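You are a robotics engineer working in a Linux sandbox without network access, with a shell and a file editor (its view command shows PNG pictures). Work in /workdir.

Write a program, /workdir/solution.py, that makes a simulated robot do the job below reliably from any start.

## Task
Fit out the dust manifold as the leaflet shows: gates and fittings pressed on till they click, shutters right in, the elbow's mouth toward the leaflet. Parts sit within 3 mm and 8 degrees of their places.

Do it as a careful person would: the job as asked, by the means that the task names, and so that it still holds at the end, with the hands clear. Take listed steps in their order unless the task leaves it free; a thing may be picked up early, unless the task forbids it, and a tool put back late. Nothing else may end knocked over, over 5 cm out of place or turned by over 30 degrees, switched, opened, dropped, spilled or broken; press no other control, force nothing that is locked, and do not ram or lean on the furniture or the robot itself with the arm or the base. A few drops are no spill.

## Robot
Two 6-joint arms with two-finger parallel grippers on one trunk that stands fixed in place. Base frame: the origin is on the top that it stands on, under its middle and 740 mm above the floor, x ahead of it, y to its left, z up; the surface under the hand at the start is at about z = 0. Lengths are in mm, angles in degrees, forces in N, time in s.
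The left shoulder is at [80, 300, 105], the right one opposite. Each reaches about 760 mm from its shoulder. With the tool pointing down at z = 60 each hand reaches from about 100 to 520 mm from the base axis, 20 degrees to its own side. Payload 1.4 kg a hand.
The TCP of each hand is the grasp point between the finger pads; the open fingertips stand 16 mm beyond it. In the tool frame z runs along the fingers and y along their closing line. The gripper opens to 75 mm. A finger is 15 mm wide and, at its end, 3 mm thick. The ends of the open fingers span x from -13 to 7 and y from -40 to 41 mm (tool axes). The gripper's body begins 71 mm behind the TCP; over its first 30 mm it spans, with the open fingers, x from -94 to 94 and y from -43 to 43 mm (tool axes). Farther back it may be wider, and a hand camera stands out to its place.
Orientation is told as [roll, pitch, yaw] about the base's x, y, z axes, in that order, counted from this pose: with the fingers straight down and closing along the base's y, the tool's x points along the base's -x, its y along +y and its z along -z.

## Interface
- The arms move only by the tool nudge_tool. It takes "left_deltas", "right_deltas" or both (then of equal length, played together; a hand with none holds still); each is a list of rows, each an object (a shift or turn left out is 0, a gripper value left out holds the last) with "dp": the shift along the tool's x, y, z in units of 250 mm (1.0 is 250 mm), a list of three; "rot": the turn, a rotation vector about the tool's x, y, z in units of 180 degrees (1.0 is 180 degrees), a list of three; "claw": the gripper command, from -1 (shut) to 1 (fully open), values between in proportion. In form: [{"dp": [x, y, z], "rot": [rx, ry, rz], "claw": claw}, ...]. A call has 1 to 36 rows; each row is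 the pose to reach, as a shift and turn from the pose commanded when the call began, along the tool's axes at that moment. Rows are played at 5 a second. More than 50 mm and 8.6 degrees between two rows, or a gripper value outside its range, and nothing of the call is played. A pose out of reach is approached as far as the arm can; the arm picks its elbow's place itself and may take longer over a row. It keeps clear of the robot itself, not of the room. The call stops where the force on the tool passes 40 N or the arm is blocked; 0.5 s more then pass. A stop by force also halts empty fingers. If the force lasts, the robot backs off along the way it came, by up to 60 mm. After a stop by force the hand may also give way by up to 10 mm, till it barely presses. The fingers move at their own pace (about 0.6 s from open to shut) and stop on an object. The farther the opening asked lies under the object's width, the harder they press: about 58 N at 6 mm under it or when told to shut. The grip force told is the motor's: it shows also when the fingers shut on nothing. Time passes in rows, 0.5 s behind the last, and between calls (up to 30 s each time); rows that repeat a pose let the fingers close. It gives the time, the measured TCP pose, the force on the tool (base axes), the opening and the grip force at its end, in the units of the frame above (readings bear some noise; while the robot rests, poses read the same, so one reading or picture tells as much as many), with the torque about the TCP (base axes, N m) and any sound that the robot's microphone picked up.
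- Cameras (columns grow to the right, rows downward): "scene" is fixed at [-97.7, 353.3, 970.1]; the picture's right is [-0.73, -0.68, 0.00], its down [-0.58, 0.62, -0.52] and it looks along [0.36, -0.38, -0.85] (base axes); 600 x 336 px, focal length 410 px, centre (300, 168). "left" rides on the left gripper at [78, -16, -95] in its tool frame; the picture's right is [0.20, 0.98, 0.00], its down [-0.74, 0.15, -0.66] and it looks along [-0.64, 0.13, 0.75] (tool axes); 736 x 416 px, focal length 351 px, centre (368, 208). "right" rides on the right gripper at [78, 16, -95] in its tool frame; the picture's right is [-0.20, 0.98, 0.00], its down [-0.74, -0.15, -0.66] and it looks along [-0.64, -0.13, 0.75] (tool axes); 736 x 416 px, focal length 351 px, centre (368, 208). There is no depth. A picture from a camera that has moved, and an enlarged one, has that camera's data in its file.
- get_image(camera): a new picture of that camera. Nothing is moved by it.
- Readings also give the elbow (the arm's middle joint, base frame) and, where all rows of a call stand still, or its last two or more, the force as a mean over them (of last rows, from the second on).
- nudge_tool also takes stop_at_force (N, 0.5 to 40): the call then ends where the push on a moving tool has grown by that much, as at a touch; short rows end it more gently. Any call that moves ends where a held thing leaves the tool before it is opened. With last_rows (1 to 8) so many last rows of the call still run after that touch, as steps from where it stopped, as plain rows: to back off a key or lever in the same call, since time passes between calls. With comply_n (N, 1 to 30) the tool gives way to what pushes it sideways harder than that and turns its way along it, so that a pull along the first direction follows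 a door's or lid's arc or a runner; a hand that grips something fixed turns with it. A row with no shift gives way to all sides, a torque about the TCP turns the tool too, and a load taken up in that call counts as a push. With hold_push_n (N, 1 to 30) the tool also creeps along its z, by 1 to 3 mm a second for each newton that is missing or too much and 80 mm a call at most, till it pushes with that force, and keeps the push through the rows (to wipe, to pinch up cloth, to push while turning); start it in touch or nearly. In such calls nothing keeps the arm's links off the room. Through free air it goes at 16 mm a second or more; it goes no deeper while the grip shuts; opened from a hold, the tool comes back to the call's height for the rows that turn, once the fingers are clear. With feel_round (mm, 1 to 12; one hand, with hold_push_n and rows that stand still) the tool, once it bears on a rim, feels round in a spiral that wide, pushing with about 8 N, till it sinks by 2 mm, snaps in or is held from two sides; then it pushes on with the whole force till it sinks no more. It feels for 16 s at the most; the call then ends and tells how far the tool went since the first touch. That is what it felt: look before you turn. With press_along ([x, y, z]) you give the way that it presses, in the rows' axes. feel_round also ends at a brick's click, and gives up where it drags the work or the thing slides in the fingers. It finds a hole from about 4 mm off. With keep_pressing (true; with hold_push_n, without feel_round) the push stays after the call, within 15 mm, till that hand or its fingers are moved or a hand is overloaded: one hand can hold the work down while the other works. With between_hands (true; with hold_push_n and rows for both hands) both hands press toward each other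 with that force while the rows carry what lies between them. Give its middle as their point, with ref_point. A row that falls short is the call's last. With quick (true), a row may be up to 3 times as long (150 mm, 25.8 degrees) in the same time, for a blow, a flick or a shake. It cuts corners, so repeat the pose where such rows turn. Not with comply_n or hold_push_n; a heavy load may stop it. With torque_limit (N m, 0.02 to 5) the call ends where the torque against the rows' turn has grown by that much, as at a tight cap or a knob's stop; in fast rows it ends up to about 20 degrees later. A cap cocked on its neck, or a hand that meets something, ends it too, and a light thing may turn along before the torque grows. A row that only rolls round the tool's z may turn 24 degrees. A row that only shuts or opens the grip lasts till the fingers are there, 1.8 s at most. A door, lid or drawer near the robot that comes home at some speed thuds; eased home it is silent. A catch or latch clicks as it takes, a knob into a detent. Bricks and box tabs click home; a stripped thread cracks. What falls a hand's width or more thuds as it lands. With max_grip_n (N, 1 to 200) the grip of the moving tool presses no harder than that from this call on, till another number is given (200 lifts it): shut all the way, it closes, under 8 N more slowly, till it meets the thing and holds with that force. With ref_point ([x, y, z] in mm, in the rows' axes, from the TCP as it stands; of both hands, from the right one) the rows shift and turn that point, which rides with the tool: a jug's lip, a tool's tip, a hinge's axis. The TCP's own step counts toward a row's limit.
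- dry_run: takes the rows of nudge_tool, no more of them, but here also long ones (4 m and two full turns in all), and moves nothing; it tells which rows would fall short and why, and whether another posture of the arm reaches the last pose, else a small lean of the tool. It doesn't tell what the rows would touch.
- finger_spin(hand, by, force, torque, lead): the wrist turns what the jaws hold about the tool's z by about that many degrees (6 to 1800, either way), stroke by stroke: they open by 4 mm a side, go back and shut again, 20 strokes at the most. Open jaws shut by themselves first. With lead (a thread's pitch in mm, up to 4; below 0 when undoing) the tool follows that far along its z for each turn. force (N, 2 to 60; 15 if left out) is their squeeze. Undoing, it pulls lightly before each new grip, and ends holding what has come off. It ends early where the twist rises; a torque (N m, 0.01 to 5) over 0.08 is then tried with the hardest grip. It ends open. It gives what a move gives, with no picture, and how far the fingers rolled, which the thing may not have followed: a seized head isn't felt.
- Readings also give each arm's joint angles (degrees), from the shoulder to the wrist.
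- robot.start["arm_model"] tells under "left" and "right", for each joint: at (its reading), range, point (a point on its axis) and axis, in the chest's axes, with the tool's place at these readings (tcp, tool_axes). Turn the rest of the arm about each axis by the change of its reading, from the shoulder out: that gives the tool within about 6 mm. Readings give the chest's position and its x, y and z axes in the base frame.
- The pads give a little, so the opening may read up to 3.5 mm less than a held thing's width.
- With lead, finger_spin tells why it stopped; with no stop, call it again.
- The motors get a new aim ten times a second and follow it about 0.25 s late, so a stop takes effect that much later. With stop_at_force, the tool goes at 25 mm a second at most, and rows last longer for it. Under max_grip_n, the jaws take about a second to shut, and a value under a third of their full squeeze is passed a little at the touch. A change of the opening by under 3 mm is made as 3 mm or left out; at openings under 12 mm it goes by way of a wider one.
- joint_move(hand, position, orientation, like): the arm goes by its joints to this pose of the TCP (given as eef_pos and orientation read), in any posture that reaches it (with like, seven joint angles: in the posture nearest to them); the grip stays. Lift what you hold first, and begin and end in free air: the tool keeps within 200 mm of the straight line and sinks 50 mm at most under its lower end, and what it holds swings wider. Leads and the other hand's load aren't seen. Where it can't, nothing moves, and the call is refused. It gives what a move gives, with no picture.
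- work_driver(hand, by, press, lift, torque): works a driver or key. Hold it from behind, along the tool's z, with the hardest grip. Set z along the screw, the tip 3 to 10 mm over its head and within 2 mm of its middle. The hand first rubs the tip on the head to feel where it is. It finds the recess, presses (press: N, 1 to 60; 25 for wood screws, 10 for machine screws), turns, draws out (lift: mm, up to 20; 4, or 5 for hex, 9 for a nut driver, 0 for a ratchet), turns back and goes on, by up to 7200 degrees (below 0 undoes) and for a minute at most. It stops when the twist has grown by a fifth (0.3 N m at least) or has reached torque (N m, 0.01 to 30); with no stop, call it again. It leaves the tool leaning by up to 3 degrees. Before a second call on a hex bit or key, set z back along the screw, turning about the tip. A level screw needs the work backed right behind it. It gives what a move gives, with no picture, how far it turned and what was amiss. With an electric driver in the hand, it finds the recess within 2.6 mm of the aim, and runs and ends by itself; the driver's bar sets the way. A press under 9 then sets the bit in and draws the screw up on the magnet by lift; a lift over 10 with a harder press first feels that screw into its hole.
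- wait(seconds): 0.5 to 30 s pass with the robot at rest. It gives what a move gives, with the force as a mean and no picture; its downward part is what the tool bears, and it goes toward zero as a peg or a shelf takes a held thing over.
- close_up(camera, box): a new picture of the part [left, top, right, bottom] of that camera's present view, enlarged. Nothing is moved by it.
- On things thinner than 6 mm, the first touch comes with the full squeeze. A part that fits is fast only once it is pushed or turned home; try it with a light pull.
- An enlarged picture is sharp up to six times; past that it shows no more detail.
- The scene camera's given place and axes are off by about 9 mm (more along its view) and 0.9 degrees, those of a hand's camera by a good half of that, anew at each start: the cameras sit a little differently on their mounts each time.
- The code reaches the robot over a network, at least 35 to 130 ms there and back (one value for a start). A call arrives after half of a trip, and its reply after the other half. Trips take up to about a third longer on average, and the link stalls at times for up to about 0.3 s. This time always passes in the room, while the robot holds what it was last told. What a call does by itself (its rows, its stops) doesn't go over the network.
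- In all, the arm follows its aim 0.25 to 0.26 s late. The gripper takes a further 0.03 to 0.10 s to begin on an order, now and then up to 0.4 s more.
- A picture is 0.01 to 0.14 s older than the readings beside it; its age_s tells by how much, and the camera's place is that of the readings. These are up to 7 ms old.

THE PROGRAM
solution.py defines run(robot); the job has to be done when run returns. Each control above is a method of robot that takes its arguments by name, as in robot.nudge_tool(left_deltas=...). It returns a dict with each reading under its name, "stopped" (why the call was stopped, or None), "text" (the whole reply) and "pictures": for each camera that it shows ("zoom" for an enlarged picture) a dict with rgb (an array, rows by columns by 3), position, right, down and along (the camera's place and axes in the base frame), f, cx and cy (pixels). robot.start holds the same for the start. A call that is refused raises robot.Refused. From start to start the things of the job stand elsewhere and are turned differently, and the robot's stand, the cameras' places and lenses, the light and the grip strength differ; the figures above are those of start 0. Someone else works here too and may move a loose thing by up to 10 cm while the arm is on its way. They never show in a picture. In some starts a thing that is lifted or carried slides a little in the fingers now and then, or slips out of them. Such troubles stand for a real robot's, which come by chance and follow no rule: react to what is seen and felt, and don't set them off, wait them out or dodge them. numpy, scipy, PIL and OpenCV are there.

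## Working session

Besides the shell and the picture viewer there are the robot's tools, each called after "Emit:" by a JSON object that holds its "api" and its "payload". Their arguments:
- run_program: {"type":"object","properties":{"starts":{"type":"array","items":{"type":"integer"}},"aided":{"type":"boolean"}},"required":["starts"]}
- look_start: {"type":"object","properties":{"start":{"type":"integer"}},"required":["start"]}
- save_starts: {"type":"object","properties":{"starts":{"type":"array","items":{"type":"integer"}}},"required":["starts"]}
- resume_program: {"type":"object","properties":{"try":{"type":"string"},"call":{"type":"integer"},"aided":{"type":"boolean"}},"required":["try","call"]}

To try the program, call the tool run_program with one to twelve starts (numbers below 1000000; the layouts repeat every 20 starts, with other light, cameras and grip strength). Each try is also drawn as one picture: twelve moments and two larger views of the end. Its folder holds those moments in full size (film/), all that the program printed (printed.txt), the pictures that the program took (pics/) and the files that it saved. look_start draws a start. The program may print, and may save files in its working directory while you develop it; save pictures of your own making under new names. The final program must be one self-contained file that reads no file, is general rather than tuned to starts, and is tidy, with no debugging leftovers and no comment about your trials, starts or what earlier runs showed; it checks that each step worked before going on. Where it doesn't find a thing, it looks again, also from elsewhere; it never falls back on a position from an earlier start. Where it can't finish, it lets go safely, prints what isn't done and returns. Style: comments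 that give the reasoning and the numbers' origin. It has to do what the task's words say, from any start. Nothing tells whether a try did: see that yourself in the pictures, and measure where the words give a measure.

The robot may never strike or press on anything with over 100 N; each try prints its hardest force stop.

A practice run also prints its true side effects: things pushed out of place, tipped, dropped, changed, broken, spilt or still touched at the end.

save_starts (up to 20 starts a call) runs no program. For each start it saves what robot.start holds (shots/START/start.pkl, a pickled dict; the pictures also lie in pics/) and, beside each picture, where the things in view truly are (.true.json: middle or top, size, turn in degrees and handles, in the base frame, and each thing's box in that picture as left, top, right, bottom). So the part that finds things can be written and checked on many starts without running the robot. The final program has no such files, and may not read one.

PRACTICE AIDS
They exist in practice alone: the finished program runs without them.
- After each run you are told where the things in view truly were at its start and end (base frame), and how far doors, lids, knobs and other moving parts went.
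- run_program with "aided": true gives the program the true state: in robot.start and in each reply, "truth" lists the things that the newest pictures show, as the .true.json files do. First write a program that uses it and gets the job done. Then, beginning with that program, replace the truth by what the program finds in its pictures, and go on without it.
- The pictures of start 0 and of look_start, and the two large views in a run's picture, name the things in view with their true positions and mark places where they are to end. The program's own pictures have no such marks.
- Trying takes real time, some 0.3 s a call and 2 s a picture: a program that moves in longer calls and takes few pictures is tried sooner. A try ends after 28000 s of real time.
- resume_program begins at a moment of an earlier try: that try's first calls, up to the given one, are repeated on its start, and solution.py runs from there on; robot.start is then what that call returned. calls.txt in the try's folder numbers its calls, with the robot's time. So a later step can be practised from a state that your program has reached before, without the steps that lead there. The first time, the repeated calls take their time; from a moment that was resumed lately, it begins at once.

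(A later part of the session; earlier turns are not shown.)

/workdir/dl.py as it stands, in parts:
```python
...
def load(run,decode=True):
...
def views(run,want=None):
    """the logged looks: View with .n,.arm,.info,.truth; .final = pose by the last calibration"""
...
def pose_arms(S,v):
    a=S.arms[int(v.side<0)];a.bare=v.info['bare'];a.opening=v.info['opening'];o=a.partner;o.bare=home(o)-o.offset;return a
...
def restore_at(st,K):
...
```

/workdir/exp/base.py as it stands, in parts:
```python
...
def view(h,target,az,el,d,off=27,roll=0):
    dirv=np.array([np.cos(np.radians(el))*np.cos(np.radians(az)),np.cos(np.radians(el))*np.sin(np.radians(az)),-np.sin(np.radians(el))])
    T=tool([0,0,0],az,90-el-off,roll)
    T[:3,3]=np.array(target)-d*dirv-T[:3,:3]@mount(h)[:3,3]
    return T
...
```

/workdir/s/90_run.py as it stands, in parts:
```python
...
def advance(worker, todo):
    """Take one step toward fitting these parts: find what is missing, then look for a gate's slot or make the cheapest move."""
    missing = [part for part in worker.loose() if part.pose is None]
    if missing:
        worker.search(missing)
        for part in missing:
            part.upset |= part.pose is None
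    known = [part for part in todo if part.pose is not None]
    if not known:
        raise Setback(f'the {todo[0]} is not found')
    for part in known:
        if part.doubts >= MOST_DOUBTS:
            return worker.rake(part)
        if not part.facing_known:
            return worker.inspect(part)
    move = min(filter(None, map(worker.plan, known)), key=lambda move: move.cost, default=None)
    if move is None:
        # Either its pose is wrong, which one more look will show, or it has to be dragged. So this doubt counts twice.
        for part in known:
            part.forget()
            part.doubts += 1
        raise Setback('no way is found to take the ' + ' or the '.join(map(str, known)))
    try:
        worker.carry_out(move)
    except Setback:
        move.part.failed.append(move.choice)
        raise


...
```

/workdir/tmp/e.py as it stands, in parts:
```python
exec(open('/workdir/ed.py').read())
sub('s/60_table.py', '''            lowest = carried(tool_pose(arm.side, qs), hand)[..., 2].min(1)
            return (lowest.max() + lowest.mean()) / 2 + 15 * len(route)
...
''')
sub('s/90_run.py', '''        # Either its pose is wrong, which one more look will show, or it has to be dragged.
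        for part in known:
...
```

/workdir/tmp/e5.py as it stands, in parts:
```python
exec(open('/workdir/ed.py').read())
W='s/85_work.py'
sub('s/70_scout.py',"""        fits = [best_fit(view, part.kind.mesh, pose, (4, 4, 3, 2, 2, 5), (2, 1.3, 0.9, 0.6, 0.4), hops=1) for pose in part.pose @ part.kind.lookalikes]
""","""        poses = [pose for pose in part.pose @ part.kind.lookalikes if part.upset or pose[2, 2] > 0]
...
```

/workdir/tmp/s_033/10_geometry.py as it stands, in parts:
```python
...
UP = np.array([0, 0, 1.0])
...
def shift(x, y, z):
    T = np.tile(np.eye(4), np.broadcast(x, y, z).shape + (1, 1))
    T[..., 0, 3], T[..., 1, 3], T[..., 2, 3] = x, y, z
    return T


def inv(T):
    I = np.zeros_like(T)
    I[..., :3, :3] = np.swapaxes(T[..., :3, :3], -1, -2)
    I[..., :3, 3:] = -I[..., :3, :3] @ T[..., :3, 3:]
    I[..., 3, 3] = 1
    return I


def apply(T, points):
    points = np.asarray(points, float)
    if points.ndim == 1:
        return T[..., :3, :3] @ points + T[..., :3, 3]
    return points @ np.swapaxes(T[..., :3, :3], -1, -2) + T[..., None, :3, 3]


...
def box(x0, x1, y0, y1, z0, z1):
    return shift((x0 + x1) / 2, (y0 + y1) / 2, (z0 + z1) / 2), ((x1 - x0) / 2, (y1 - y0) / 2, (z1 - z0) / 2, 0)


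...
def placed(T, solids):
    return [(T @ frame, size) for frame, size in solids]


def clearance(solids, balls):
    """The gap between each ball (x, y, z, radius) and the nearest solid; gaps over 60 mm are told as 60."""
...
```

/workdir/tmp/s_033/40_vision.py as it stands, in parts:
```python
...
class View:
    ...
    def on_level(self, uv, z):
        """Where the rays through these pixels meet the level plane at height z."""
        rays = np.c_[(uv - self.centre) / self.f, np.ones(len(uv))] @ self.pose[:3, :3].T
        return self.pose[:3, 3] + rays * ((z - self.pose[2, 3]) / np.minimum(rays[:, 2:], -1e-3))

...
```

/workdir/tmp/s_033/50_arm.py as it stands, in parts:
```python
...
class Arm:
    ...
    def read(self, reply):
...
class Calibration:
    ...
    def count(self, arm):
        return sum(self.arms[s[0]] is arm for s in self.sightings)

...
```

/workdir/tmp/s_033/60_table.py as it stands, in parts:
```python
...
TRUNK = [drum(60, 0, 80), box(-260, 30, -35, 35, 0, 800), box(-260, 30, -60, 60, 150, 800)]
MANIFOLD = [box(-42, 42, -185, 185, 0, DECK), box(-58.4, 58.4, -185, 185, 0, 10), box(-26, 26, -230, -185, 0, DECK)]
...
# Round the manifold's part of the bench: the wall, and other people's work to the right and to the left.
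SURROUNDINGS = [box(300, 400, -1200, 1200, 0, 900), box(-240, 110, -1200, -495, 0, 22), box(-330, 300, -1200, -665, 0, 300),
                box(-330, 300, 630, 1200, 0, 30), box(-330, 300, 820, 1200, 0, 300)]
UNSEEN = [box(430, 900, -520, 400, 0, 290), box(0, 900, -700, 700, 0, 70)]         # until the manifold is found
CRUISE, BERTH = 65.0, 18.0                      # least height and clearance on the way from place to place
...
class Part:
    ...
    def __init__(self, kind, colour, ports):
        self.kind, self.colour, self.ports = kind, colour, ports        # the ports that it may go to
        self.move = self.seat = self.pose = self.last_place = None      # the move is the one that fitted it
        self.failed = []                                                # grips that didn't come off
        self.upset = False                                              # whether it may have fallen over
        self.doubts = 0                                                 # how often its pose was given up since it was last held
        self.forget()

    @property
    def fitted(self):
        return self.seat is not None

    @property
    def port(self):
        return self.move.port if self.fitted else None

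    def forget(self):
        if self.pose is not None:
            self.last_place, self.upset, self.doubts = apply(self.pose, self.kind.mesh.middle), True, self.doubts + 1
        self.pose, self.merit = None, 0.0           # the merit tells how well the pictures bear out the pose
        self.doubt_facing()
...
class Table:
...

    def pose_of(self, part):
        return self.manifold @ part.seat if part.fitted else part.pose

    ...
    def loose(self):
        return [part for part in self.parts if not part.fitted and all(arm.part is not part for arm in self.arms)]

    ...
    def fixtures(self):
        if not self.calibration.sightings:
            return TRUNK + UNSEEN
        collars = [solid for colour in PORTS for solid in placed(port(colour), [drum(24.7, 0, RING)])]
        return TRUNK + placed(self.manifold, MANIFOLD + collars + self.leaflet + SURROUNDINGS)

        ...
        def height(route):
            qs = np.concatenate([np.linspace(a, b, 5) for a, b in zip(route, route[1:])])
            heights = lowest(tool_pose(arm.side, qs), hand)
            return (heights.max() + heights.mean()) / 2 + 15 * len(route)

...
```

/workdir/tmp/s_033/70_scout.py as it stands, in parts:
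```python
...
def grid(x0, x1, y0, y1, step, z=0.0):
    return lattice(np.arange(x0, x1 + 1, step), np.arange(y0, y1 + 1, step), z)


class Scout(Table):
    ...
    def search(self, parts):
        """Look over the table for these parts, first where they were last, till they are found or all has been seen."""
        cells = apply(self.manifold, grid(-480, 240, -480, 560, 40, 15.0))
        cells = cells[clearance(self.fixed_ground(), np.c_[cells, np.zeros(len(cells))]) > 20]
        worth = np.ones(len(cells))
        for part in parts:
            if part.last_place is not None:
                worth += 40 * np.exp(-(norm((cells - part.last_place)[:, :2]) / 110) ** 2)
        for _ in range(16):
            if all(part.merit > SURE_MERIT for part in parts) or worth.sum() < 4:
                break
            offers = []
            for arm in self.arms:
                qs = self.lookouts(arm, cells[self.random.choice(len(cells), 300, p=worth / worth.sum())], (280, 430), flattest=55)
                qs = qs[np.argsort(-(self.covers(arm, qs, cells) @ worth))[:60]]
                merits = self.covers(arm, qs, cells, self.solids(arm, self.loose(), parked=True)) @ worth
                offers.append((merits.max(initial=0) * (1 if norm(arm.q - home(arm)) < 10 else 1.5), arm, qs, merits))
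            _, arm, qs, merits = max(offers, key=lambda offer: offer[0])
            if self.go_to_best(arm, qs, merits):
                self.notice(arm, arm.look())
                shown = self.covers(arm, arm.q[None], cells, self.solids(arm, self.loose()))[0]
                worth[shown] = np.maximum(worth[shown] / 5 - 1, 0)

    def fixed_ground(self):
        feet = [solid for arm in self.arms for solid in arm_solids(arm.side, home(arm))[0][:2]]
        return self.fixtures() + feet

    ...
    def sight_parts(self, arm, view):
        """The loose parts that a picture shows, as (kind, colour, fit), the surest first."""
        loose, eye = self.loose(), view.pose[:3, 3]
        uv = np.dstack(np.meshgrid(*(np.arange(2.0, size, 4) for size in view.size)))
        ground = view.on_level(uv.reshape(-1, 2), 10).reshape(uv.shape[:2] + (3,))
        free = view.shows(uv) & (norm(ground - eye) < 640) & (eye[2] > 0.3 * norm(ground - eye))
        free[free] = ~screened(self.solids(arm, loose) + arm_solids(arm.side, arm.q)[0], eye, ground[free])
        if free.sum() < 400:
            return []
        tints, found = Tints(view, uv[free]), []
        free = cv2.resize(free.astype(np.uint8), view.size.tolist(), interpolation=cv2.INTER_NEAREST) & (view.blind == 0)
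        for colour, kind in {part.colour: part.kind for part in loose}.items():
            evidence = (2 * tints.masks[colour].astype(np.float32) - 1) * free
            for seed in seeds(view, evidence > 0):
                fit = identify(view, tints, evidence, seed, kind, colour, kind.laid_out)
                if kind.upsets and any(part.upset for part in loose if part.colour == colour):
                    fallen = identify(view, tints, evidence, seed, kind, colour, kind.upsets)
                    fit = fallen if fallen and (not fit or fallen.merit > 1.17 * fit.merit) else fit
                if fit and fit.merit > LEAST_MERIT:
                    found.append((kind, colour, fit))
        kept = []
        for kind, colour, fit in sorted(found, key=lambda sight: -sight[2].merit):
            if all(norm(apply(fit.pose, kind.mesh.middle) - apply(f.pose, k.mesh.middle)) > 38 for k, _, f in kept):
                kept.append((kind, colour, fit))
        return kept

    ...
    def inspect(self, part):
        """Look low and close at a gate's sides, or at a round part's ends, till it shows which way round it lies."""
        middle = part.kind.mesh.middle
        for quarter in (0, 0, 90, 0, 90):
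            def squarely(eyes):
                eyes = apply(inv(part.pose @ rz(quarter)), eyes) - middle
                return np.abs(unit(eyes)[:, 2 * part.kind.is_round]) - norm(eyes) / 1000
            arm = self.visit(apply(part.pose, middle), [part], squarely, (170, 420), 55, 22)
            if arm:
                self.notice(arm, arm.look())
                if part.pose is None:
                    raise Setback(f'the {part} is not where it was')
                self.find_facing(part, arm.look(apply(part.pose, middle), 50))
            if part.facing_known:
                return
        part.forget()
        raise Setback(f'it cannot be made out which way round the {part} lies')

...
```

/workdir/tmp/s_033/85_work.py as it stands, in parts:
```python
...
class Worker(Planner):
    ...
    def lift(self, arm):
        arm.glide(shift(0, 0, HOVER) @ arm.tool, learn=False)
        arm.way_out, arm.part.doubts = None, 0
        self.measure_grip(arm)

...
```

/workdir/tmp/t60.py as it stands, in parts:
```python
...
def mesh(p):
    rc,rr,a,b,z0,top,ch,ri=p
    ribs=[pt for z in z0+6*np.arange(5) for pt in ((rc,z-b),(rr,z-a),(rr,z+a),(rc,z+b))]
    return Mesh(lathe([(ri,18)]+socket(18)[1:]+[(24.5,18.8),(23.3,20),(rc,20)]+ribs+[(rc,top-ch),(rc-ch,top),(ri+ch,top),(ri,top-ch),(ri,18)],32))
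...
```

View /workdir/tmp/m.png

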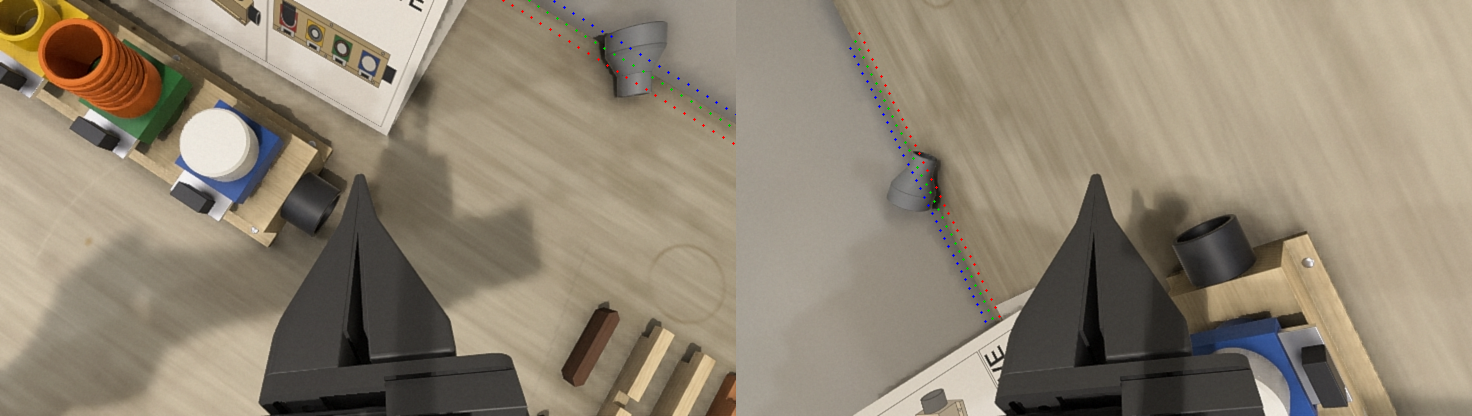

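```bash
cd /workdir && export OMP_NUM_THREADS=1 OPENBLAS_NUM_THREADS=1 && python3 - <<'E'
def sub(p,a,b):
    t=open(p).read();assert t.count(a)==1,(p,a,t.count(a));open(p,'w').write(t.replace(a,b))
sub('s/60_table.py',"""SURROUNDINGS = [box(300, 400, -1200, 1200, 0, 900), box(-240, 110, -1200, -495, 0, 22), box(-330, 300, -1200, -665, 0, 300),
                box(-330, 300, 630, 1200, 0, 30), box(-330, 300, 820, 1200, 0, 300)]
""","""SURROUNDINGS = [box(320, 400, -1200, 1200, 0, 900), box(-330, 320, -1200, -665, 0, 300), box(-330, 320, 820, 1200, 0, 300)]
CLUTTER = [box(-240, 110, -1200, -495, 0, 22), box(-330, 320, 630, 1200, 0, 30)]       # the nearest of it lies flat
""")
sub('s/60_table.py',"""        self.doubts = 0     ""","""        self.strayed = False                                            # whether a search of the open table has missed it
        self.doubts = 0     """)
sub('s/60_table.py',"""    def pose_of(self, part):""","""    @property
    def fetching(self):
        return any(part.strayed for part in self.parts)

    def pose_of(self, part):""")
sub('s/60_table.py',"""        return TRUNK + placed(self.manifold, MANIFOLD + collars + self.leaflet + SURROUNDINGS)""",
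"""        # To fetch a part that has strayed to the clutter, the fingertips have to be let down to it.
        clutter = placed(shift(0, 0, -22 * self.fetching), CLUTTER)
        return TRUNK + placed(self.manifold, MANIFOLD + collars + self.leaflet + SURROUNDINGS + clutter)""")
sub('s/70_scout.py',"""        cells = apply(self.manifold, grid(-480, 240, -480, 560, 40, 15.0))
        cells = cells[clearance(self.fixed_ground(), np.c_[cells, np.zeros(len(cells))]) > 20]
""","""        area = (-480, 280, -640, 800) if self.fetching else (-480, 240, -480, 560)
        cells = apply(self.manifold, grid(*area, 40, 15.0))
        cells = cells[clearance(self.fixed_ground(), np.c_[cells + 15 * UP, np.zeros(len(cells))]) > 20]
""")
sub('s/70_scout.py',"""        ground = view.on_level(uv.reshape(-1, 2), 10).reshape(uv.shape[:2] + (3,))
""","""        # Only the open table is looked at; for a strayed part also the foot of things, up to a part's height.
        ground = view.on_level(uv.reshape(-1, 2), 45 if self.fetching else 10).reshape(uv.shape[:2] + (3,))
""")
sub('s/85_work.py',"arm.way_out, arm.part.doubts = None, 0","arm.way_out, arm.part.doubts, arm.part.strayed = None, 0, False")
sub('s/90_run.py',"""            part.upset |= part.pose is None
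""","""            if part.pose is None:
                part.upset = part.strayed = True
""")
E
sed -n '80,100p' dl.py; cat > tmp/t115.py <<'E'
exec(open('/workdir/dl.py').read())
run=sys.argv[1];S=restore_at(run,int(sys.argv[2]))
S=S[0] if isinstance(S,tuple) else S
print([(str(p),p.pose is None) for p in S.loose()])
for p in S.loose(): p.upset=p.strayed=True;p.pose=None
ns=[e[0] for e in load(run,False) if e[1]=='note:look' and int(sys.argv[2])<e[0]][:int(sys.argv[3])]
for v in views(run,set(ns)):
    a=pose_arms(S,v);t0=time.time();F=S.sight_parts(a,v)
    if F: print(v.n,[(c,k.name,round(f.merit,2),apply(inv(S.manifold)@f.pose,k.mesh.middle).round().tolist()) for k,c,f in F],round(time.time()-t0,1))
E
python3 tmp/t115.py 033_start76 751 70
```

```text
        vars(p).pop("port",None)
        if p.move: m=Move.__new__(Move);vars(m).update(p.move,part=p,arm=arms[p.move['arm']]);p.move=m
    S.calibration.values,S.calibration.mounts,S.calibration.sightings,S.leaflet=st['values'],st['mounts'],st['sightings'],st['leaflet'];S.random.bit_generator.state=st['random']
    return S
def dbg(*a): pass
def show(*a): pass
def restore_at(st,K):
    arms=[FakeArm(1),FakeArm(-1)];S=Worker(arms,all_parts(K))
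    for a,s in zip(arms,st['arms']):
        vars(a).update(s);a.part=None if s['held'] is None else S.parts[s['held']];a.lens=View(dict(f=s['f'],cx=368,cy=208,rgb=np.zeros((416,736,3),np.uint8)),np.eye(4))
    for p,s in zip(S.parts,st['parts']):
        vars(p).update(s)
        if p.move: m=Move.__new__(Move);vars(m).update(p.move,part=p,arm=arms[p.move['arm']]);p.move=m
    S.calibration.values,S.calibration.mounts,S.calibration.sightings,S.leaflet=st['values'],st['mounts'],st['sightings'],st['leaflet'];S.random.bit_generator.state=st['random']
    return S
def states(run): return [e[2]['state'] for e in load(run,False) if e[1]=='note:checkpoint']Traceback (most recent call last):
  File "/workdir/tmp/t115.py", line 2, in <module>
    run=sys.argv[1];S=restore_at(run,int(sys.argv[2]))
                      ~~~~~~~~~~^^^^^^^^^^^^^^^^^^^^^^
  File "<string>", line 87, in restore_at
  File "<string>", line 59, in all_parts
  File "/workdir/s/80_plan.py", line 175, in make_stages
    return [[Part(kinds['gate'], colour, [colour]) for colour in PORTS],
                  ~~~~~^^^^^^^^
TypeError: 'int' object is not subscriptable
```

```bash
cd /workdir && export OMP_NUM_THREADS=1 OPENBLAS_NUM_THREADS=1 && sed -i 's/^run=sys.argv\[1\];S=restore_at.*/run=sys.argv[1];S=restore_at([s for s in states(run) if s["n"]<=int(sys.argv[2])][-1],make_kinds())/' tmp/t115.py && python3 tmp/t115.py 033_start76 751 70
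```

```text
[('grey reducer', True)]
791 [('grey', 'reducer', np.float64(0.47), [-411.0, -148.0, 22.0])] 0.2
802 [('grey', 'reducer', np.float64(0.43), [295.0, -395.0, 21.0])] 0.5
837 [('grey', 'reducer', np.float64(0.42), [294.0, -395.0, 22.0])] 0.3
900 [('grey', 'reducer', np.float64(0.42), [291.0, -392.0, 22.0])] 0.4
938 [('grey', 'reducer', np.float64(0.41), [297.0, -394.0, 23.0])] 0.4
955 [('grey', 'reducer', np.float64(0.53), [296.0, -394.0, 21.0])] 0.2
961 [('grey', 'reducer', np.float64(0.46), [293.0, -393.0, 21.0])] 0.3
964 [('grey', 'reducer', np.float64(0.47), [295.0, -392.0, 21.0])] 0.4
1012 [('grey', 'reducer', np.float64(0.45), [293.0, -393.0, 22.0])] 0.4
```

```bash
cd /workdir && ls && cmp solution.py tmp/solution_034.py && echo same && wc -l s/*.py solution.py && cat build.sh && diff -r tmp/s_033 s | head -300
```

```text
__pycache__
build.sh
d
dl.py
dump.py
ed.py
exp
lib.py
mont.py
pics
res.py
runs
s
sh.py
shots
solution.py
src
start0
tmp
same
    10 s/00_head.py
   194 s/10_geometry.py
    83 s/20_mesh.py
    64 s/30_gripper.py
   196 s/35_things.py
   193 s/40_vision.py
    66 s/45_manifold.py
   107 s/47_parts.py
   319 s/50_arm.py
   191 s/60_table.py
   206 s/70_scout.py
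   179 s/80_plan.py
   334 s/85_work.py
    95 s/90_run.py
  2204 solution.py
  4441 total
#!/bin/bash
# usage: build.sh [dev files...]   (no args: final build)
cd /workdir
if [ $# = 0 ]; then cat s/*.py | grep -vE '^\s*(dbg|show|checkpoint)\(' > solution.py; else cat s/*.py > solution.py; fi
for f in "$@"; do cat d/$f.py >> solution.py; done
python3 -m py_compile solution.py && wc solution.py
diff -r tmp/s_033/60_table.py s/60_table.py
10,11c10,11
< SURROUNDINGS = [box(300, 400, -1200, 1200, 0, 900), box(-240, 110, -1200, -495, 0, 22), box(-330, 300, -1200, -665, 0, 300),
<                 box(-330, 300, 630, 1200, 0, 30), box(-330, 300, 820, 1200, 0, 300)]
---
> SURROUNDINGS = [box(320, 400, -1200, 1200, 0, 900), box(-330, 320, -1200, -665, 0, 300), box(-330, 320, 820, 1200, 0, 300)]
> CLUTTER = [box(-240, 110, -1200, -495, 0, 22), box(-330, 320, 630, 1200, 0, 30)]       # the nearest of it lies flat
24a25
>         self.strayed = False                                            # whether a search of the open table has missed it
59a61,64
>     @property
>     def fetching(self):
>         return any(part.strayed for part in self.parts)
> 
77c82,84
<         return TRUNK + placed(self.manifold, MANIFOLD + collars + self.leaflet + SURROUNDINGS)
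---
>         # To fetch a part that has strayed to the clutter, the fingertips have to be let down to it.
>         clutter = placed(shift(0, 0, -22 * self.fetching), CLUTTER)
>         return TRUNK + placed(self.manifold, MANIFOLD + collars + self.leaflet + SURROUNDINGS + clutter)
diff -r tmp/s_033/70_scout.py s/70_scout.py
68,69c68,70
<         cells = apply(self.manifold, grid(-480, 240, -480, 560, 40, 15.0))
<         cells = cells[clearance(self.fixed_ground(), np.c_[cells, np.zeros(len(cells))]) > 20]
---
>         area = (-480, 280, -640, 800) if self.fetching else (-480, 240, -480, 560)
>         cells = apply(self.manifold, grid(*area, 40, 15.0))
>         cells = cells[clearance(self.fixed_ground(), np.c_[cells + 15 * UP, np.zeros(len(cells))]) > 20]
102c103,104
<         ground = view.on_level(uv.reshape(-1, 2), 10).reshape(uv.shape[:2] + (3,))
---
>         # Only the open table is looked at; for a strayed part also the foot of things, up to a part's height.
>         ground = view.on_level(uv.reshape(-1, 2), 45 if self.fetching else 10).reshape(uv.shape[:2] + (3,))
diff -r tmp/s_033/85_work.py s/85_work.py
69c69
<         arm.way_out, arm.part.doubts = None, 0
---
>         arm.way_out, arm.part.doubts, arm.part.strayed = None, 0, False
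diff -r tmp/s_033/90_run.py s/90_run.py
15c15,16
<             part.upset |= part.pose is None
---
>             if part.pose is None:
>                 part.upset = part.strayed = True
16a18,19
>     if not known:
>         raise Setback(f'the {todo[0]} is not found')
28c31
<         raise Setback('no way is found to take the ' + ' or the '.join(map(str, todo)))
---
>         raise Setback('no way is found to take the ' + ' or the '.join(map(str, known)))
```

```bash
cd /workdir && cat s/00_head.py s/60_table.py s/70_scout.py
```

```text
"""Fits out the dust manifold: four gates, four shutters, and then the elbow, reducer, cuff and cap.

The arms are soft and their readings are degrees off, so all that has to be exact is measured in
the hands' pictures, by fitting meshes of the things to the edges there:
  1. Each camera is shown the manifold from several postures, which calibrates its arm.
  2. The table is searched for the parts, and a series of grips is planned for each.
  3. A part is brought to its seat with both in one picture. It is then pressed harder and harder
     till it clicks or, if it is a shutter, slid in lightly and looked at afterwards.
A step that doesn't come off is a setback: the hand is freed, and the job goes on from what is seen.
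"""
# ---------------------------------------------------------------------------------------------
# What stands on the table, and ways for the arms past it.

HOME = np.array([25.0, -15, 85, 75, 0, 0])      # high and drawn in, the hand over the table's near corner
TRUNK = [drum(60, 0, 80), box(-260, 30, -35, 35, 0, 800), box(-260, 30, -60, 60, 150, 800)]
MANIFOLD = [box(-42, 42, -185, 185, 0, DECK), box(-58.4, 58.4, -185, 185, 0, 10), box(-26, 26, -230, -185, 0, DECK)]
LEAFLET = [box(-3, 150, -214, 214, -80, 310)]
ANY_LEAFLET = placed(shift(72, 0, 0) @ ry(30), [box(0, 130, -285, 285, -60, 335)])      # until it is found
# Round the manifold's part of the bench: the wall, and other people's work to the right and to the left.
SURROUNDINGS = [box(320, 400, -1200, 1200, 0, 900), box(-330, 320, -1200, -665, 0, 300), box(-330, 320, 820, 1200, 0, 300)]
CLUTTER = [box(-240, 110, -1200, -495, 0, 22), box(-330, 320, 630, 1200, 0, 30)]       # the nearest of it lies flat
UNSEEN = [box(430, 900, -520, 400, 0, 290), box(0, 900, -700, 700, 0, 70)]         # until the manifold is found
CRUISE, BERTH = 65.0, 18.0                      # least height and clearance on the way from place to place
LADEN = 25.0                                    # least height with a load, which may slip out and should not fall far


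class Part:
    """A part of the job. Loose, it has a pose, or None while that isn't known; fitted, it has a seat on the manifold."""

    def __init__(self, kind, colour, ports):
        self.kind, self.colour, self.ports = kind, colour, ports        # the ports that it may go to
        self.move = self.seat = self.pose = self.last_place = None      # the move is the one that fitted it
        self.failed = []                                                # grips that didn't come off
        self.upset = False                                              # whether it may have fallen over
        self.strayed = False                                            # whether a search of the open table has missed it
        self.doubts = 0                                                 # how often its pose was given up since it was last held
        self.forget()

    @property
    def fitted(self):
        return self.seat is not None

    @property
    def port(self):
        return self.move.port if self.fitted else None

    def forget(self):
        if self.pose is not None:
            self.last_place, self.upset, self.doubts = apply(self.pose, self.kind.mesh.middle), True, self.doubts + 1
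        self.pose, self.merit = None, 0.0           # the merit tells how well the pictures bear out the pose
        self.doubt_facing()

    def doubt_facing(self):
        """Of parts as they were laid out only a gate needs a close look, for its slot."""
        self.facing_known = len(self.kind.lookalikes) == 1 or not (self.upset or self.kind.name == 'gate')

    def __str__(self):
        return f'{self.colour} {self.kind.name}'


class Table:
    def __init__(self, arms, calibration, parts):
        self.arms, self.calibration, self.parts = arms, calibration, parts
        self.leaflet, self.random = ANY_LEAFLET, np.random.default_rng(0)
        arms[0].partner, arms[1].partner = arms[::-1]

    @property
    def manifold(self):
        return self.calibration.manifold

    @property
    def fetching(self):
        return any(part.strayed for part in self.parts)

    def pose_of(self, part):
        return self.manifold @ part.seat if part.fitted else part.pose

    def at_port(self, colour):
        return [part for part in self.parts if part.port == colour]

    def loose(self):
        return [part for part in self.parts if not part.fitted and all(arm.part is not part for arm in self.arms)]

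    def standing(self, without=()):
        there = [part for part in self.parts if part.fitted] + [part for part in self.loose() if part.pose is not None]
        return [part for part in there if part not in without]

    def fixtures(self):
        if not self.calibration.sightings:
            return TRUNK + UNSEEN
        collars = [solid for colour in PORTS for solid in placed(port(colour), [drum(24.7, 0, RING)])]
        # To fetch a part that has strayed to the clutter, the fingertips have to be let down to it.
        clutter = placed(shift(0, 0, -22 * self.fetching), CLUTTER)
        return TRUNK + placed(self.manifold, MANIFOLD + collars + self.leaflet + SURROUNDINGS + clutter)

    def part_solids(self, without=()):
        return [solid for part in self.standing(without) for solid in placed(self.pose_of(part), part.kind.solids)]

    def solids(self, arm, without=(), parked=False):
        """All that this arm could meet; parked tells that the other arm will have gone home by then."""
        other = arm.partner
        near, far = arm_solids(other.side, home(other) if parked else other.q)
        return self.fixtures() + near + far + self.part_solids(without)

    def gaps(self, arm, qs, hand, solids, floor=0.0):
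        """At each of these joint angles, how far the arm and the balls on its hand stay from everything."""
        qs = np.atleast_2d(qs)
        balls = np.concatenate([carried(tool_pose(arm.side, qs), hand), arm_balls(arm.side, qs)], axis=1)
        # The robot keeps the hand off its own arm by the readings, so there has to be room by those too.
        own = [min(clearance(arm_solids(arm.side, each)[0], carried(tool_pose(arm.side, each), hand)).min() for each in (q, q - arm.offset))
               for q in qs]
        balls[..., 3] += max(0, 24 - 8 * self.calibration.count(arm))       # uncalibrated, it may be centimetres off
        return np.min([clearance(solids, balls).min(1), (balls[..., 2] - balls[..., 3]).min(1) - floor, own], axis=0)

    def route(self, arm, goal, berth):
        """Joint angles to pass on the way to goal: up, across and down again. None if there is no way."""
        hand, solids, start = hand_balls(arm), self.solids(arm), arm.q

        def clear(a, b, least=berth, floor=CRUISE - BERTH if arm.part is None else LADEN - berth):
            return self.gaps(arm, spaced(arm.side, a, b, 14), hand, solids, floor).min() >= least

        def ways_up(q):
            # Turning the shoulder alone lifts the hand nearly straight, and never runs the wrist into its stop.
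            least = min(self.gaps(arm, q, hand, solids)[0], 8) - 1.5
            radius = max(norm(tool_pose(arm.side, q)[:2, 3] - (60, 300 * arm.side)), 200)
            ups = [q - (0, np.degrees(rise / radius), 0, 0, 0, 0) for rise in (0, 35, 70, 110, 170)]
            others = [q + self.random.normal((0, -6, -10, 0, 0, 0), (6, 8, 10, 12, 8, 8)) for _ in range(30)]
            usable = (up for up in ups + others if arm.margin(up) > -2 and clear(up, up) and clear(q, up, least, 0))
            return list(itertools.islice(usable, 5))

        def height(route):
            qs = np.concatenate([np.linspace(a, b, 5) for a, b in zip(route, route[1:])])
            heights = lowest(tool_pose(arm.side, qs), hand)
            return (heights.max() + heights.mean()) / 2 + 15 * len(route)

        if norm(between(arm.tool, tool_pose(arm.side, goal))[:3]) < 60 and np.abs(goal - start).max() < 25:
            if clear(start, goal, min(self.gaps(arm, [start, goal], hand, solids).min(), 8) - 1.5, 0):
                return [goal]
        leaving, arriving = ways_up(start), ways_up(goal)
        pairs = sorted(itertools.product(range(len(leaving)), range(len(arriving))), key=sum)
        routes = [[leaving[i], arriving[j]] for i, j in pairs]
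        # Detours lead round the front of things at the same height, or anywhere higher up.
        for a, b in routes[:6] * 8:
            aside = shift(*self.random.normal((-70, 0, 10), (50, 70, 15)))
            routes.append([a, joint_angles(arm.side, aside @ tool_pose(arm.side, (a + b) / 2)), b])
        for a, b in routes[:len(pairs)] * 3:
            routes.append([a, (a + b) / 2 + self.random.normal((0, -15, -5, 0, 0, 0), (15, 15, 20, 20, 20, 20)), b])
        routes = [route for route in routes if len(route) == 2 or arm.margin(route[1]) > 3]
        for route in routes if arm.part is None else sorted(routes, key=height):
            if all(clear(a, b) for a, b in zip(route, route[1:])):
                return route + [goal]
        return None

    def go(self, arm, goal):
        """Move there if there is a way; the narrower, the slower. The arm halts at bends, for its lag would cut them."""
        for berth in (BERTH, BERTH / 2):
            route = self.route(arm, goal, berth)
            for q in route or []:
                if norm((q - arm.q) * LEVER) > 4:
                    arm.follow([q], 30 * berth / BERTH, learn=False)
            if route:
                return True
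        return False

    def lookouts(self, arm, targets, distances, steepest=90, flattest=45, count=2500):
        """Joint angles, drawn at random, that turn the camera to one of the targets from a safe place."""
        def draw(low, high):
            return self.random.uniform(low, high, count)
        at = targets[self.random.integers(len(targets), size=count)]
        # The gripper fills the picture's lower middle, so the target is put 12 degrees over the centre.
        camera = (shift(*at.T) @ rz(draw(-180, 180)) @ ry(90 - draw(flattest, steepest)) @ rx(180) @ rz(draw(-180, 180))
                  @ shift(0, 0, -draw(*distances)) @ rx(-12))
        tools = camera @ inv(arm.mount)
        qs = joint_angles(arm.side, tools)
        inside = (np.abs(tools[:, 1, 3]) < 580) & (tools[:, 0, 3] > 90) & (tools[:, 2, 3] > CRUISE + 25)
        # The robot halts an arm that nears the other's shoulder, or is nearly stretched or folded.
        apart = norm(tools[:, :2, 3] - (60, -300 * arm.side)) > 260
        return qs[inside & apart & (arm.margin(qs) > 4) & (np.abs(qs[:, 4]) < 60) & (np.abs(qs[:, 2] - 88) < 50)]

    def in_sight(self, arm, qs, points, reach=0.0, solids=None):
        """Which points the camera would show from each of qs, with reach mm of the table round them."""
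        cameras = tool_pose(arm.side, qs) @ arm.mount
        lens, seen = arm.lens_now(), True
        for step in [(0, 0, 0)] + [(reach, 0, 0), (-reach, 0, 0), (0, reach, 0), (0, -reach, 0)] * (reach > 0):
            c = apply(inv(cameras), points + step)
            seen = seen & (c[..., 2] > 60) & lens.shows(lens.pixels(c))
        if solids is not None:
            for row, q, camera in zip(seen, qs, cameras):
                row[row] = ~screened(solids + arm_solids(arm.side, q)[0], camera[:3, 3], points[row])
        return seen


def home(arm):
    return HOME * (arm.side, 1, 1, 1, 1, 1)


def hand_balls(arm):
    balls = gripper_balls(arm.side, arm.opening)
    return balls if arm.part is None else np.r_[balls, carried(arm.grip, arm.part.kind.balls)]


# ---------------------------------------------------------------------------------------------
# Looking round: first for the manifold, which also calibrates the arms, then for the parts.

LEAST_MERIT, SURE_MERIT = 0.4, 0.62     # wood and shadows reach about 0.4, parts in plain view 0.6 to 1.2


def grid(x0, x1, y0, y1, step, z=0.0):
    return lattice(np.arange(x0, x1 + 1, step), np.arange(y0, y1 + 1, step), z)


class Scout(Table):
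    def __init__(self, arms, parts):
        super().__init__(arms, Calibration(arms), parts)
        self.mesh, self.sightings = manifold_mesh(), []

    def go_home(self, arm):
        if norm((arm.q - home(arm)) * LEVER) > 40 and not self.go(arm, home(arm)):
            raise Setback(f'the {arm.name} arm finds no way home')

    def go_to_best(self, arm, qs, merits):
        """Move to the best of these joint angles that is clear of everything and has a way to it."""
        self.go_home(arm.partner)
        hand, solids = hand_balls(arm), self.solids(arm)
        order = [i for i in np.argsort(-merits)[:60] if merits[i] > 0]
        roomy = (qs[i] for i in order if self.gaps(arm, qs[i], hand, solids, CRUISE - BERTH)[0] > BERTH + 12)
        return any(self.go(arm, q) for q in itertools.islice(roomy, 6))

    def calibrate(self):
        """Show the manifold to each camera from several postures, as unlike each other as can be."""
        places = grid(380, 470, -300, 150, 45)          # where it may stand: ahead, within both arms' reach
        rows = (places[:, None] + COLLARS).reshape(-1, 3)
        untried = np.ones(len(places))
        for arm in self.arms * 6:
            qs = self.lookouts(arm, places, (360, 520), flattest=40)
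            whole = self.covers(arm, qs, rows, farthest=580).reshape(len(qs), -1, 4).all(2)
            if self.go_to_best(arm, qs, whole @ untried) and self.sight_manifold(arm):
                break
            untried[self.covers(arm, arm.q[None], rows, farthest=580).reshape(-1, 4).all(1)] *= 0.1
        else:
            raise Hopeless('the manifold was not found')
        for arm in self.arms:
            tried = [s[1] for s in self.calibration.sightings if self.arms[s[0]] is arm] or [home(arm)]
            while self.calibration.count(arm) < 5 and len(tried) < 12:
                collars = apply(self.manifold, COLLARS)
                # An arm that cannot get near the manifold looks from farther off.
                farthest = 440 + 40 * (len(tried) - self.calibration.count(arm))
                qs = self.lookouts(arm, collars[1:3], (230, farthest), flattest=38, count=8000)
                qs = qs[self.in_sight(arm, qs, collars, 45, placed(self.manifold, self.leaflet)).all(1)]
                unlike = norm((qs[:, None] - np.array(tried)) * (1, 1, 1, 1, 1, 0.5)).min(1)
                far = norm((tool_pose(arm.side, qs) @ arm.mount)[:, :3, 3] - collars.mean(0))
                if self.go_to_best(arm, qs, unlike / far):
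                    self.sight_manifold(arm)
                tried.append(arm.q)
            if self.calibration.count(arm) < 3:
                raise Hopeless(f'the {arm.name} camera could not be calibrated')
        self.leaflet = placed(find_leaflet(self.sightings), LEAFLET)

    def sight_manifold(self, arm):
        fit = find_manifold(arm.look(), self.mesh)
        if fit and fit.score > 0.33:
            self.calibration.add(arm, fit)
            self.sightings.append(fit)
            return True
        return False

    def search(self, parts):
        """Look over the table for these parts, first where they were last, till they are found or all has been seen."""
        area = (-480, 280, -640, 800) if self.fetching else (-480, 240, -480, 560)
        cells = apply(self.manifold, grid(*area, 40, 15.0))
        cells = cells[clearance(self.fixed_ground(), np.c_[cells + 15 * UP, np.zeros(len(cells))]) > 20]
        worth = np.ones(len(cells))
        for part in parts:
            if part.last_place is not None:
                worth += 40 * np.exp(-(norm((cells - part.last_place)[:, :2]) / 110) ** 2)
        for _ in range(16):
            if all(part.merit > SURE_MERIT for part in parts) or worth.sum() < 4:
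                break
            offers = []
            for arm in self.arms:
                qs = self.lookouts(arm, cells[self.random.choice(len(cells), 300, p=worth / worth.sum())], (280, 430), flattest=55)
                qs = qs[np.argsort(-(self.covers(arm, qs, cells) @ worth))[:60]]
                merits = self.covers(arm, qs, cells, self.solids(arm, self.loose(), parked=True)) @ worth
                offers.append((merits.max(initial=0) * (1 if norm(arm.q - home(arm)) < 10 else 1.5), arm, qs, merits))
            _, arm, qs, merits = max(offers, key=lambda offer: offer[0])
            if self.go_to_best(arm, qs, merits):
                self.notice(arm, arm.look())
                shown = self.covers(arm, arm.q[None], cells, self.solids(arm, self.loose()))[0]
                worth[shown] = np.maximum(worth[shown] / 5 - 1, 0)

    def fixed_ground(self):
        feet = [solid for arm in self.arms for solid in arm_solids(arm.side, home(arm))[0][:2]]
        return self.fixtures() + feet

    def covers(self, arm, qs, cells, solids=None, farthest=520):
        """Which cells the camera would show whole, from near enough and steeply enough to tell the parts."""
        sight = (tool_pose(arm.side, qs) @ arm.mount)[:, None, :3, 3] - cells
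        return self.in_sight(arm, qs, cells, 40, solids) & (norm(sight) < farthest) & (sight[..., 2] > 0.6 * norm(sight))

    def sight_parts(self, arm, view):
        """The loose parts that a picture shows, as (kind, colour, fit), the surest first."""
        loose, eye = self.loose(), view.pose[:3, 3]
        uv = np.dstack(np.meshgrid(*(np.arange(2.0, size, 4) for size in view.size)))
        # Only the open table is looked at; for a strayed part also the foot of things, up to a part's height.
        ground = view.on_level(uv.reshape(-1, 2), 45 if self.fetching else 10).reshape(uv.shape[:2] + (3,))
        free = view.shows(uv) & (norm(ground - eye) < 640) & (eye[2] > 0.3 * norm(ground - eye))
        free[free] = ~screened(self.solids(arm, loose) + arm_solids(arm.side, arm.q)[0], eye, ground[free])
        if free.sum() < 400:
            return []
        tints, found = Tints(view, uv[free]), []
        free = cv2.resize(free.astype(np.uint8), view.size.tolist(), interpolation=cv2.INTER_NEAREST) & (view.blind == 0)
        for colour, kind in {part.colour: part.kind for part in loose}.items():
            evidence = (2 * tints.masks[colour].astype(np.float32) - 1) * free
            for seed in seeds(view, evidence > 0):
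                fit = identify(view, tints, evidence, seed, kind, colour, kind.laid_out)
                if kind.upsets and any(part.upset for part in loose if part.colour == colour):
                    fallen = identify(view, tints, evidence, seed, kind, colour, kind.upsets)
                    fit = fallen if fallen and (not fit or fallen.merit > 1.17 * fit.merit) else fit
                if fit and fit.merit > LEAST_MERIT:
                    found.append((kind, colour, fit))
        kept = []
        for kind, colour, fit in sorted(found, key=lambda sight: -sight[2].merit):
            if all(norm(apply(fit.pose, kind.mesh.middle) - apply(f.pose, k.mesh.middle)) > 38 for k, _, f in kept):
                kept.append((kind, colour, fit))
        return kept

    def notice(self, arm, view):
        """Bring the loose parts' poses up to date with a picture. Tells which parts it showed."""
        seen, strangers = [], []
        for kind, colour, fit in self.sight_parts(arm, view):
            same = [part for part in self.loose() if part.colour == colour and part not in seen and part.pose is not None
                    and norm(between(part.pose, fit.pose, kind.mesh.middle)[:3]) < 30]
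            if same:
                self.revise(same[0], fit)
                seen.append(same[0])
            else:
                strangers.append((colour, fit))
        for part in self.standing(seen):
            middle = apply(self.pose_of(part), part.kind.mesh.middle)
            if not part.fitted and self.covers(arm, arm.q[None], middle[None], self.solids(arm, [part]))[0, 0]:
                part.merit /= 2
                if part.merit < 0.25:
                    part.forget()
        for colour, fit in strangers:
            part = min((part for part in self.loose() if part.colour == colour and part not in seen),
                       key=lambda part: part.merit, default=None)
            if part and fit.merit > part.merit:
                part.forget()
                self.revise(part, fit)
                seen.append(part)
        return seen

    def revise(self, part, fit):
        """Take over a new fit of a part, unless it is a poor one that disagrees with a better."""
        alike = None if part.pose is None else lookalike(part.kind, fit.pose, part.pose, 15, 15)
        if alike is not None:
            part.pose, part.merit = alike if part.facing_known else fit.pose, max(part.merit, fit.merit)
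        elif fit.merit > min(part.merit, SURE_MERIT):
            part.forget()
            part.pose, part.merit = fit.pose, fit.merit

    def visit(self, point, without, merit, *ranges):
        """Bring whichever camera can get the better view to look at a point; merit rates the camera's places. Gives the arm."""
        offers = []
        for arm in self.arms:
            qs = self.lookouts(arm, point[None], *ranges, count=6000)
            qs = qs[self.in_sight(arm, qs, point[None], 45, self.solids(arm, without, parked=True))[:, 0]]
            merits = merit((tool_pose(arm.side, qs) @ arm.mount)[:, :3, 3])
            offers.append((merits.max(initial=0) + 0.1 * (norm(arm.q - home(arm)) > 10), arm, qs, merits))
        return next((arm for _, arm, qs, merits in sorted(offers, key=lambda offer: -offer[0]) if self.go_to_best(arm, qs, merits)), None)

    def inspect(self, part):
        """Look low and close at a gate's sides, or at a round part's ends, till it shows which way round it lies."""
        middle = part.kind.mesh.middle
        for quarter in (0, 0, 90, 0, 90):
            def squarely(eyes):
                eyes = apply(inv(part.pose @ rz(quarter)), eyes) - middle
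                return np.abs(unit(eyes)[:, 2 * part.kind.is_round]) - norm(eyes) / 1000
            arm = self.visit(apply(part.pose, middle), [part], squarely, (170, 420), 55, 22)
            if arm:
                self.notice(arm, arm.look())
                if part.pose is None:
                    raise Setback(f'the {part} is not where it was')
                self.find_facing(part, arm.look(apply(part.pose, middle), 50))
            if part.facing_known:
                return
        part.forget()
        raise Setback(f'it cannot be made out which way round the {part} lies')

    def find_facing(self, part, view):
        """Choose among a part's lookalikes. A gate's slot is in one of its two shorter sides; the other is plain."""
        poses = [pose for pose in part.pose @ part.kind.lookalikes if part.upset or pose[2, 2] > 0]
        fits = [best_fit(view, part.kind.mesh, pose, (4, 4, 3, 2, 2, 5), (2, 1.3, 0.9, 0.6, 0.4), hops=1) for pose in poses]
        fit = max(fits, key=lambda f: f.support)
        dbg('slot', part, np.int_([f.support for f in fits]), f'{fit.quality:.2f}', view.n)
        show(view, 'facing', [(part.kind.mesh, fit.pose)])
        if fit.quality < POOR:
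            return
        if part.kind.is_round:
            part.pose, part.facing_known = fit.pose, True
            return
        pose = fit.pose @ rz(180 * (apply(inv(fit.pose), view.pose[:3, 3])[0] > 0))
        lines = slot_lines(view, pose)
        if lines is not None:
            part.pose, part.facing_known = pose if lines > 0.11 else pose @ rz(180), True
```

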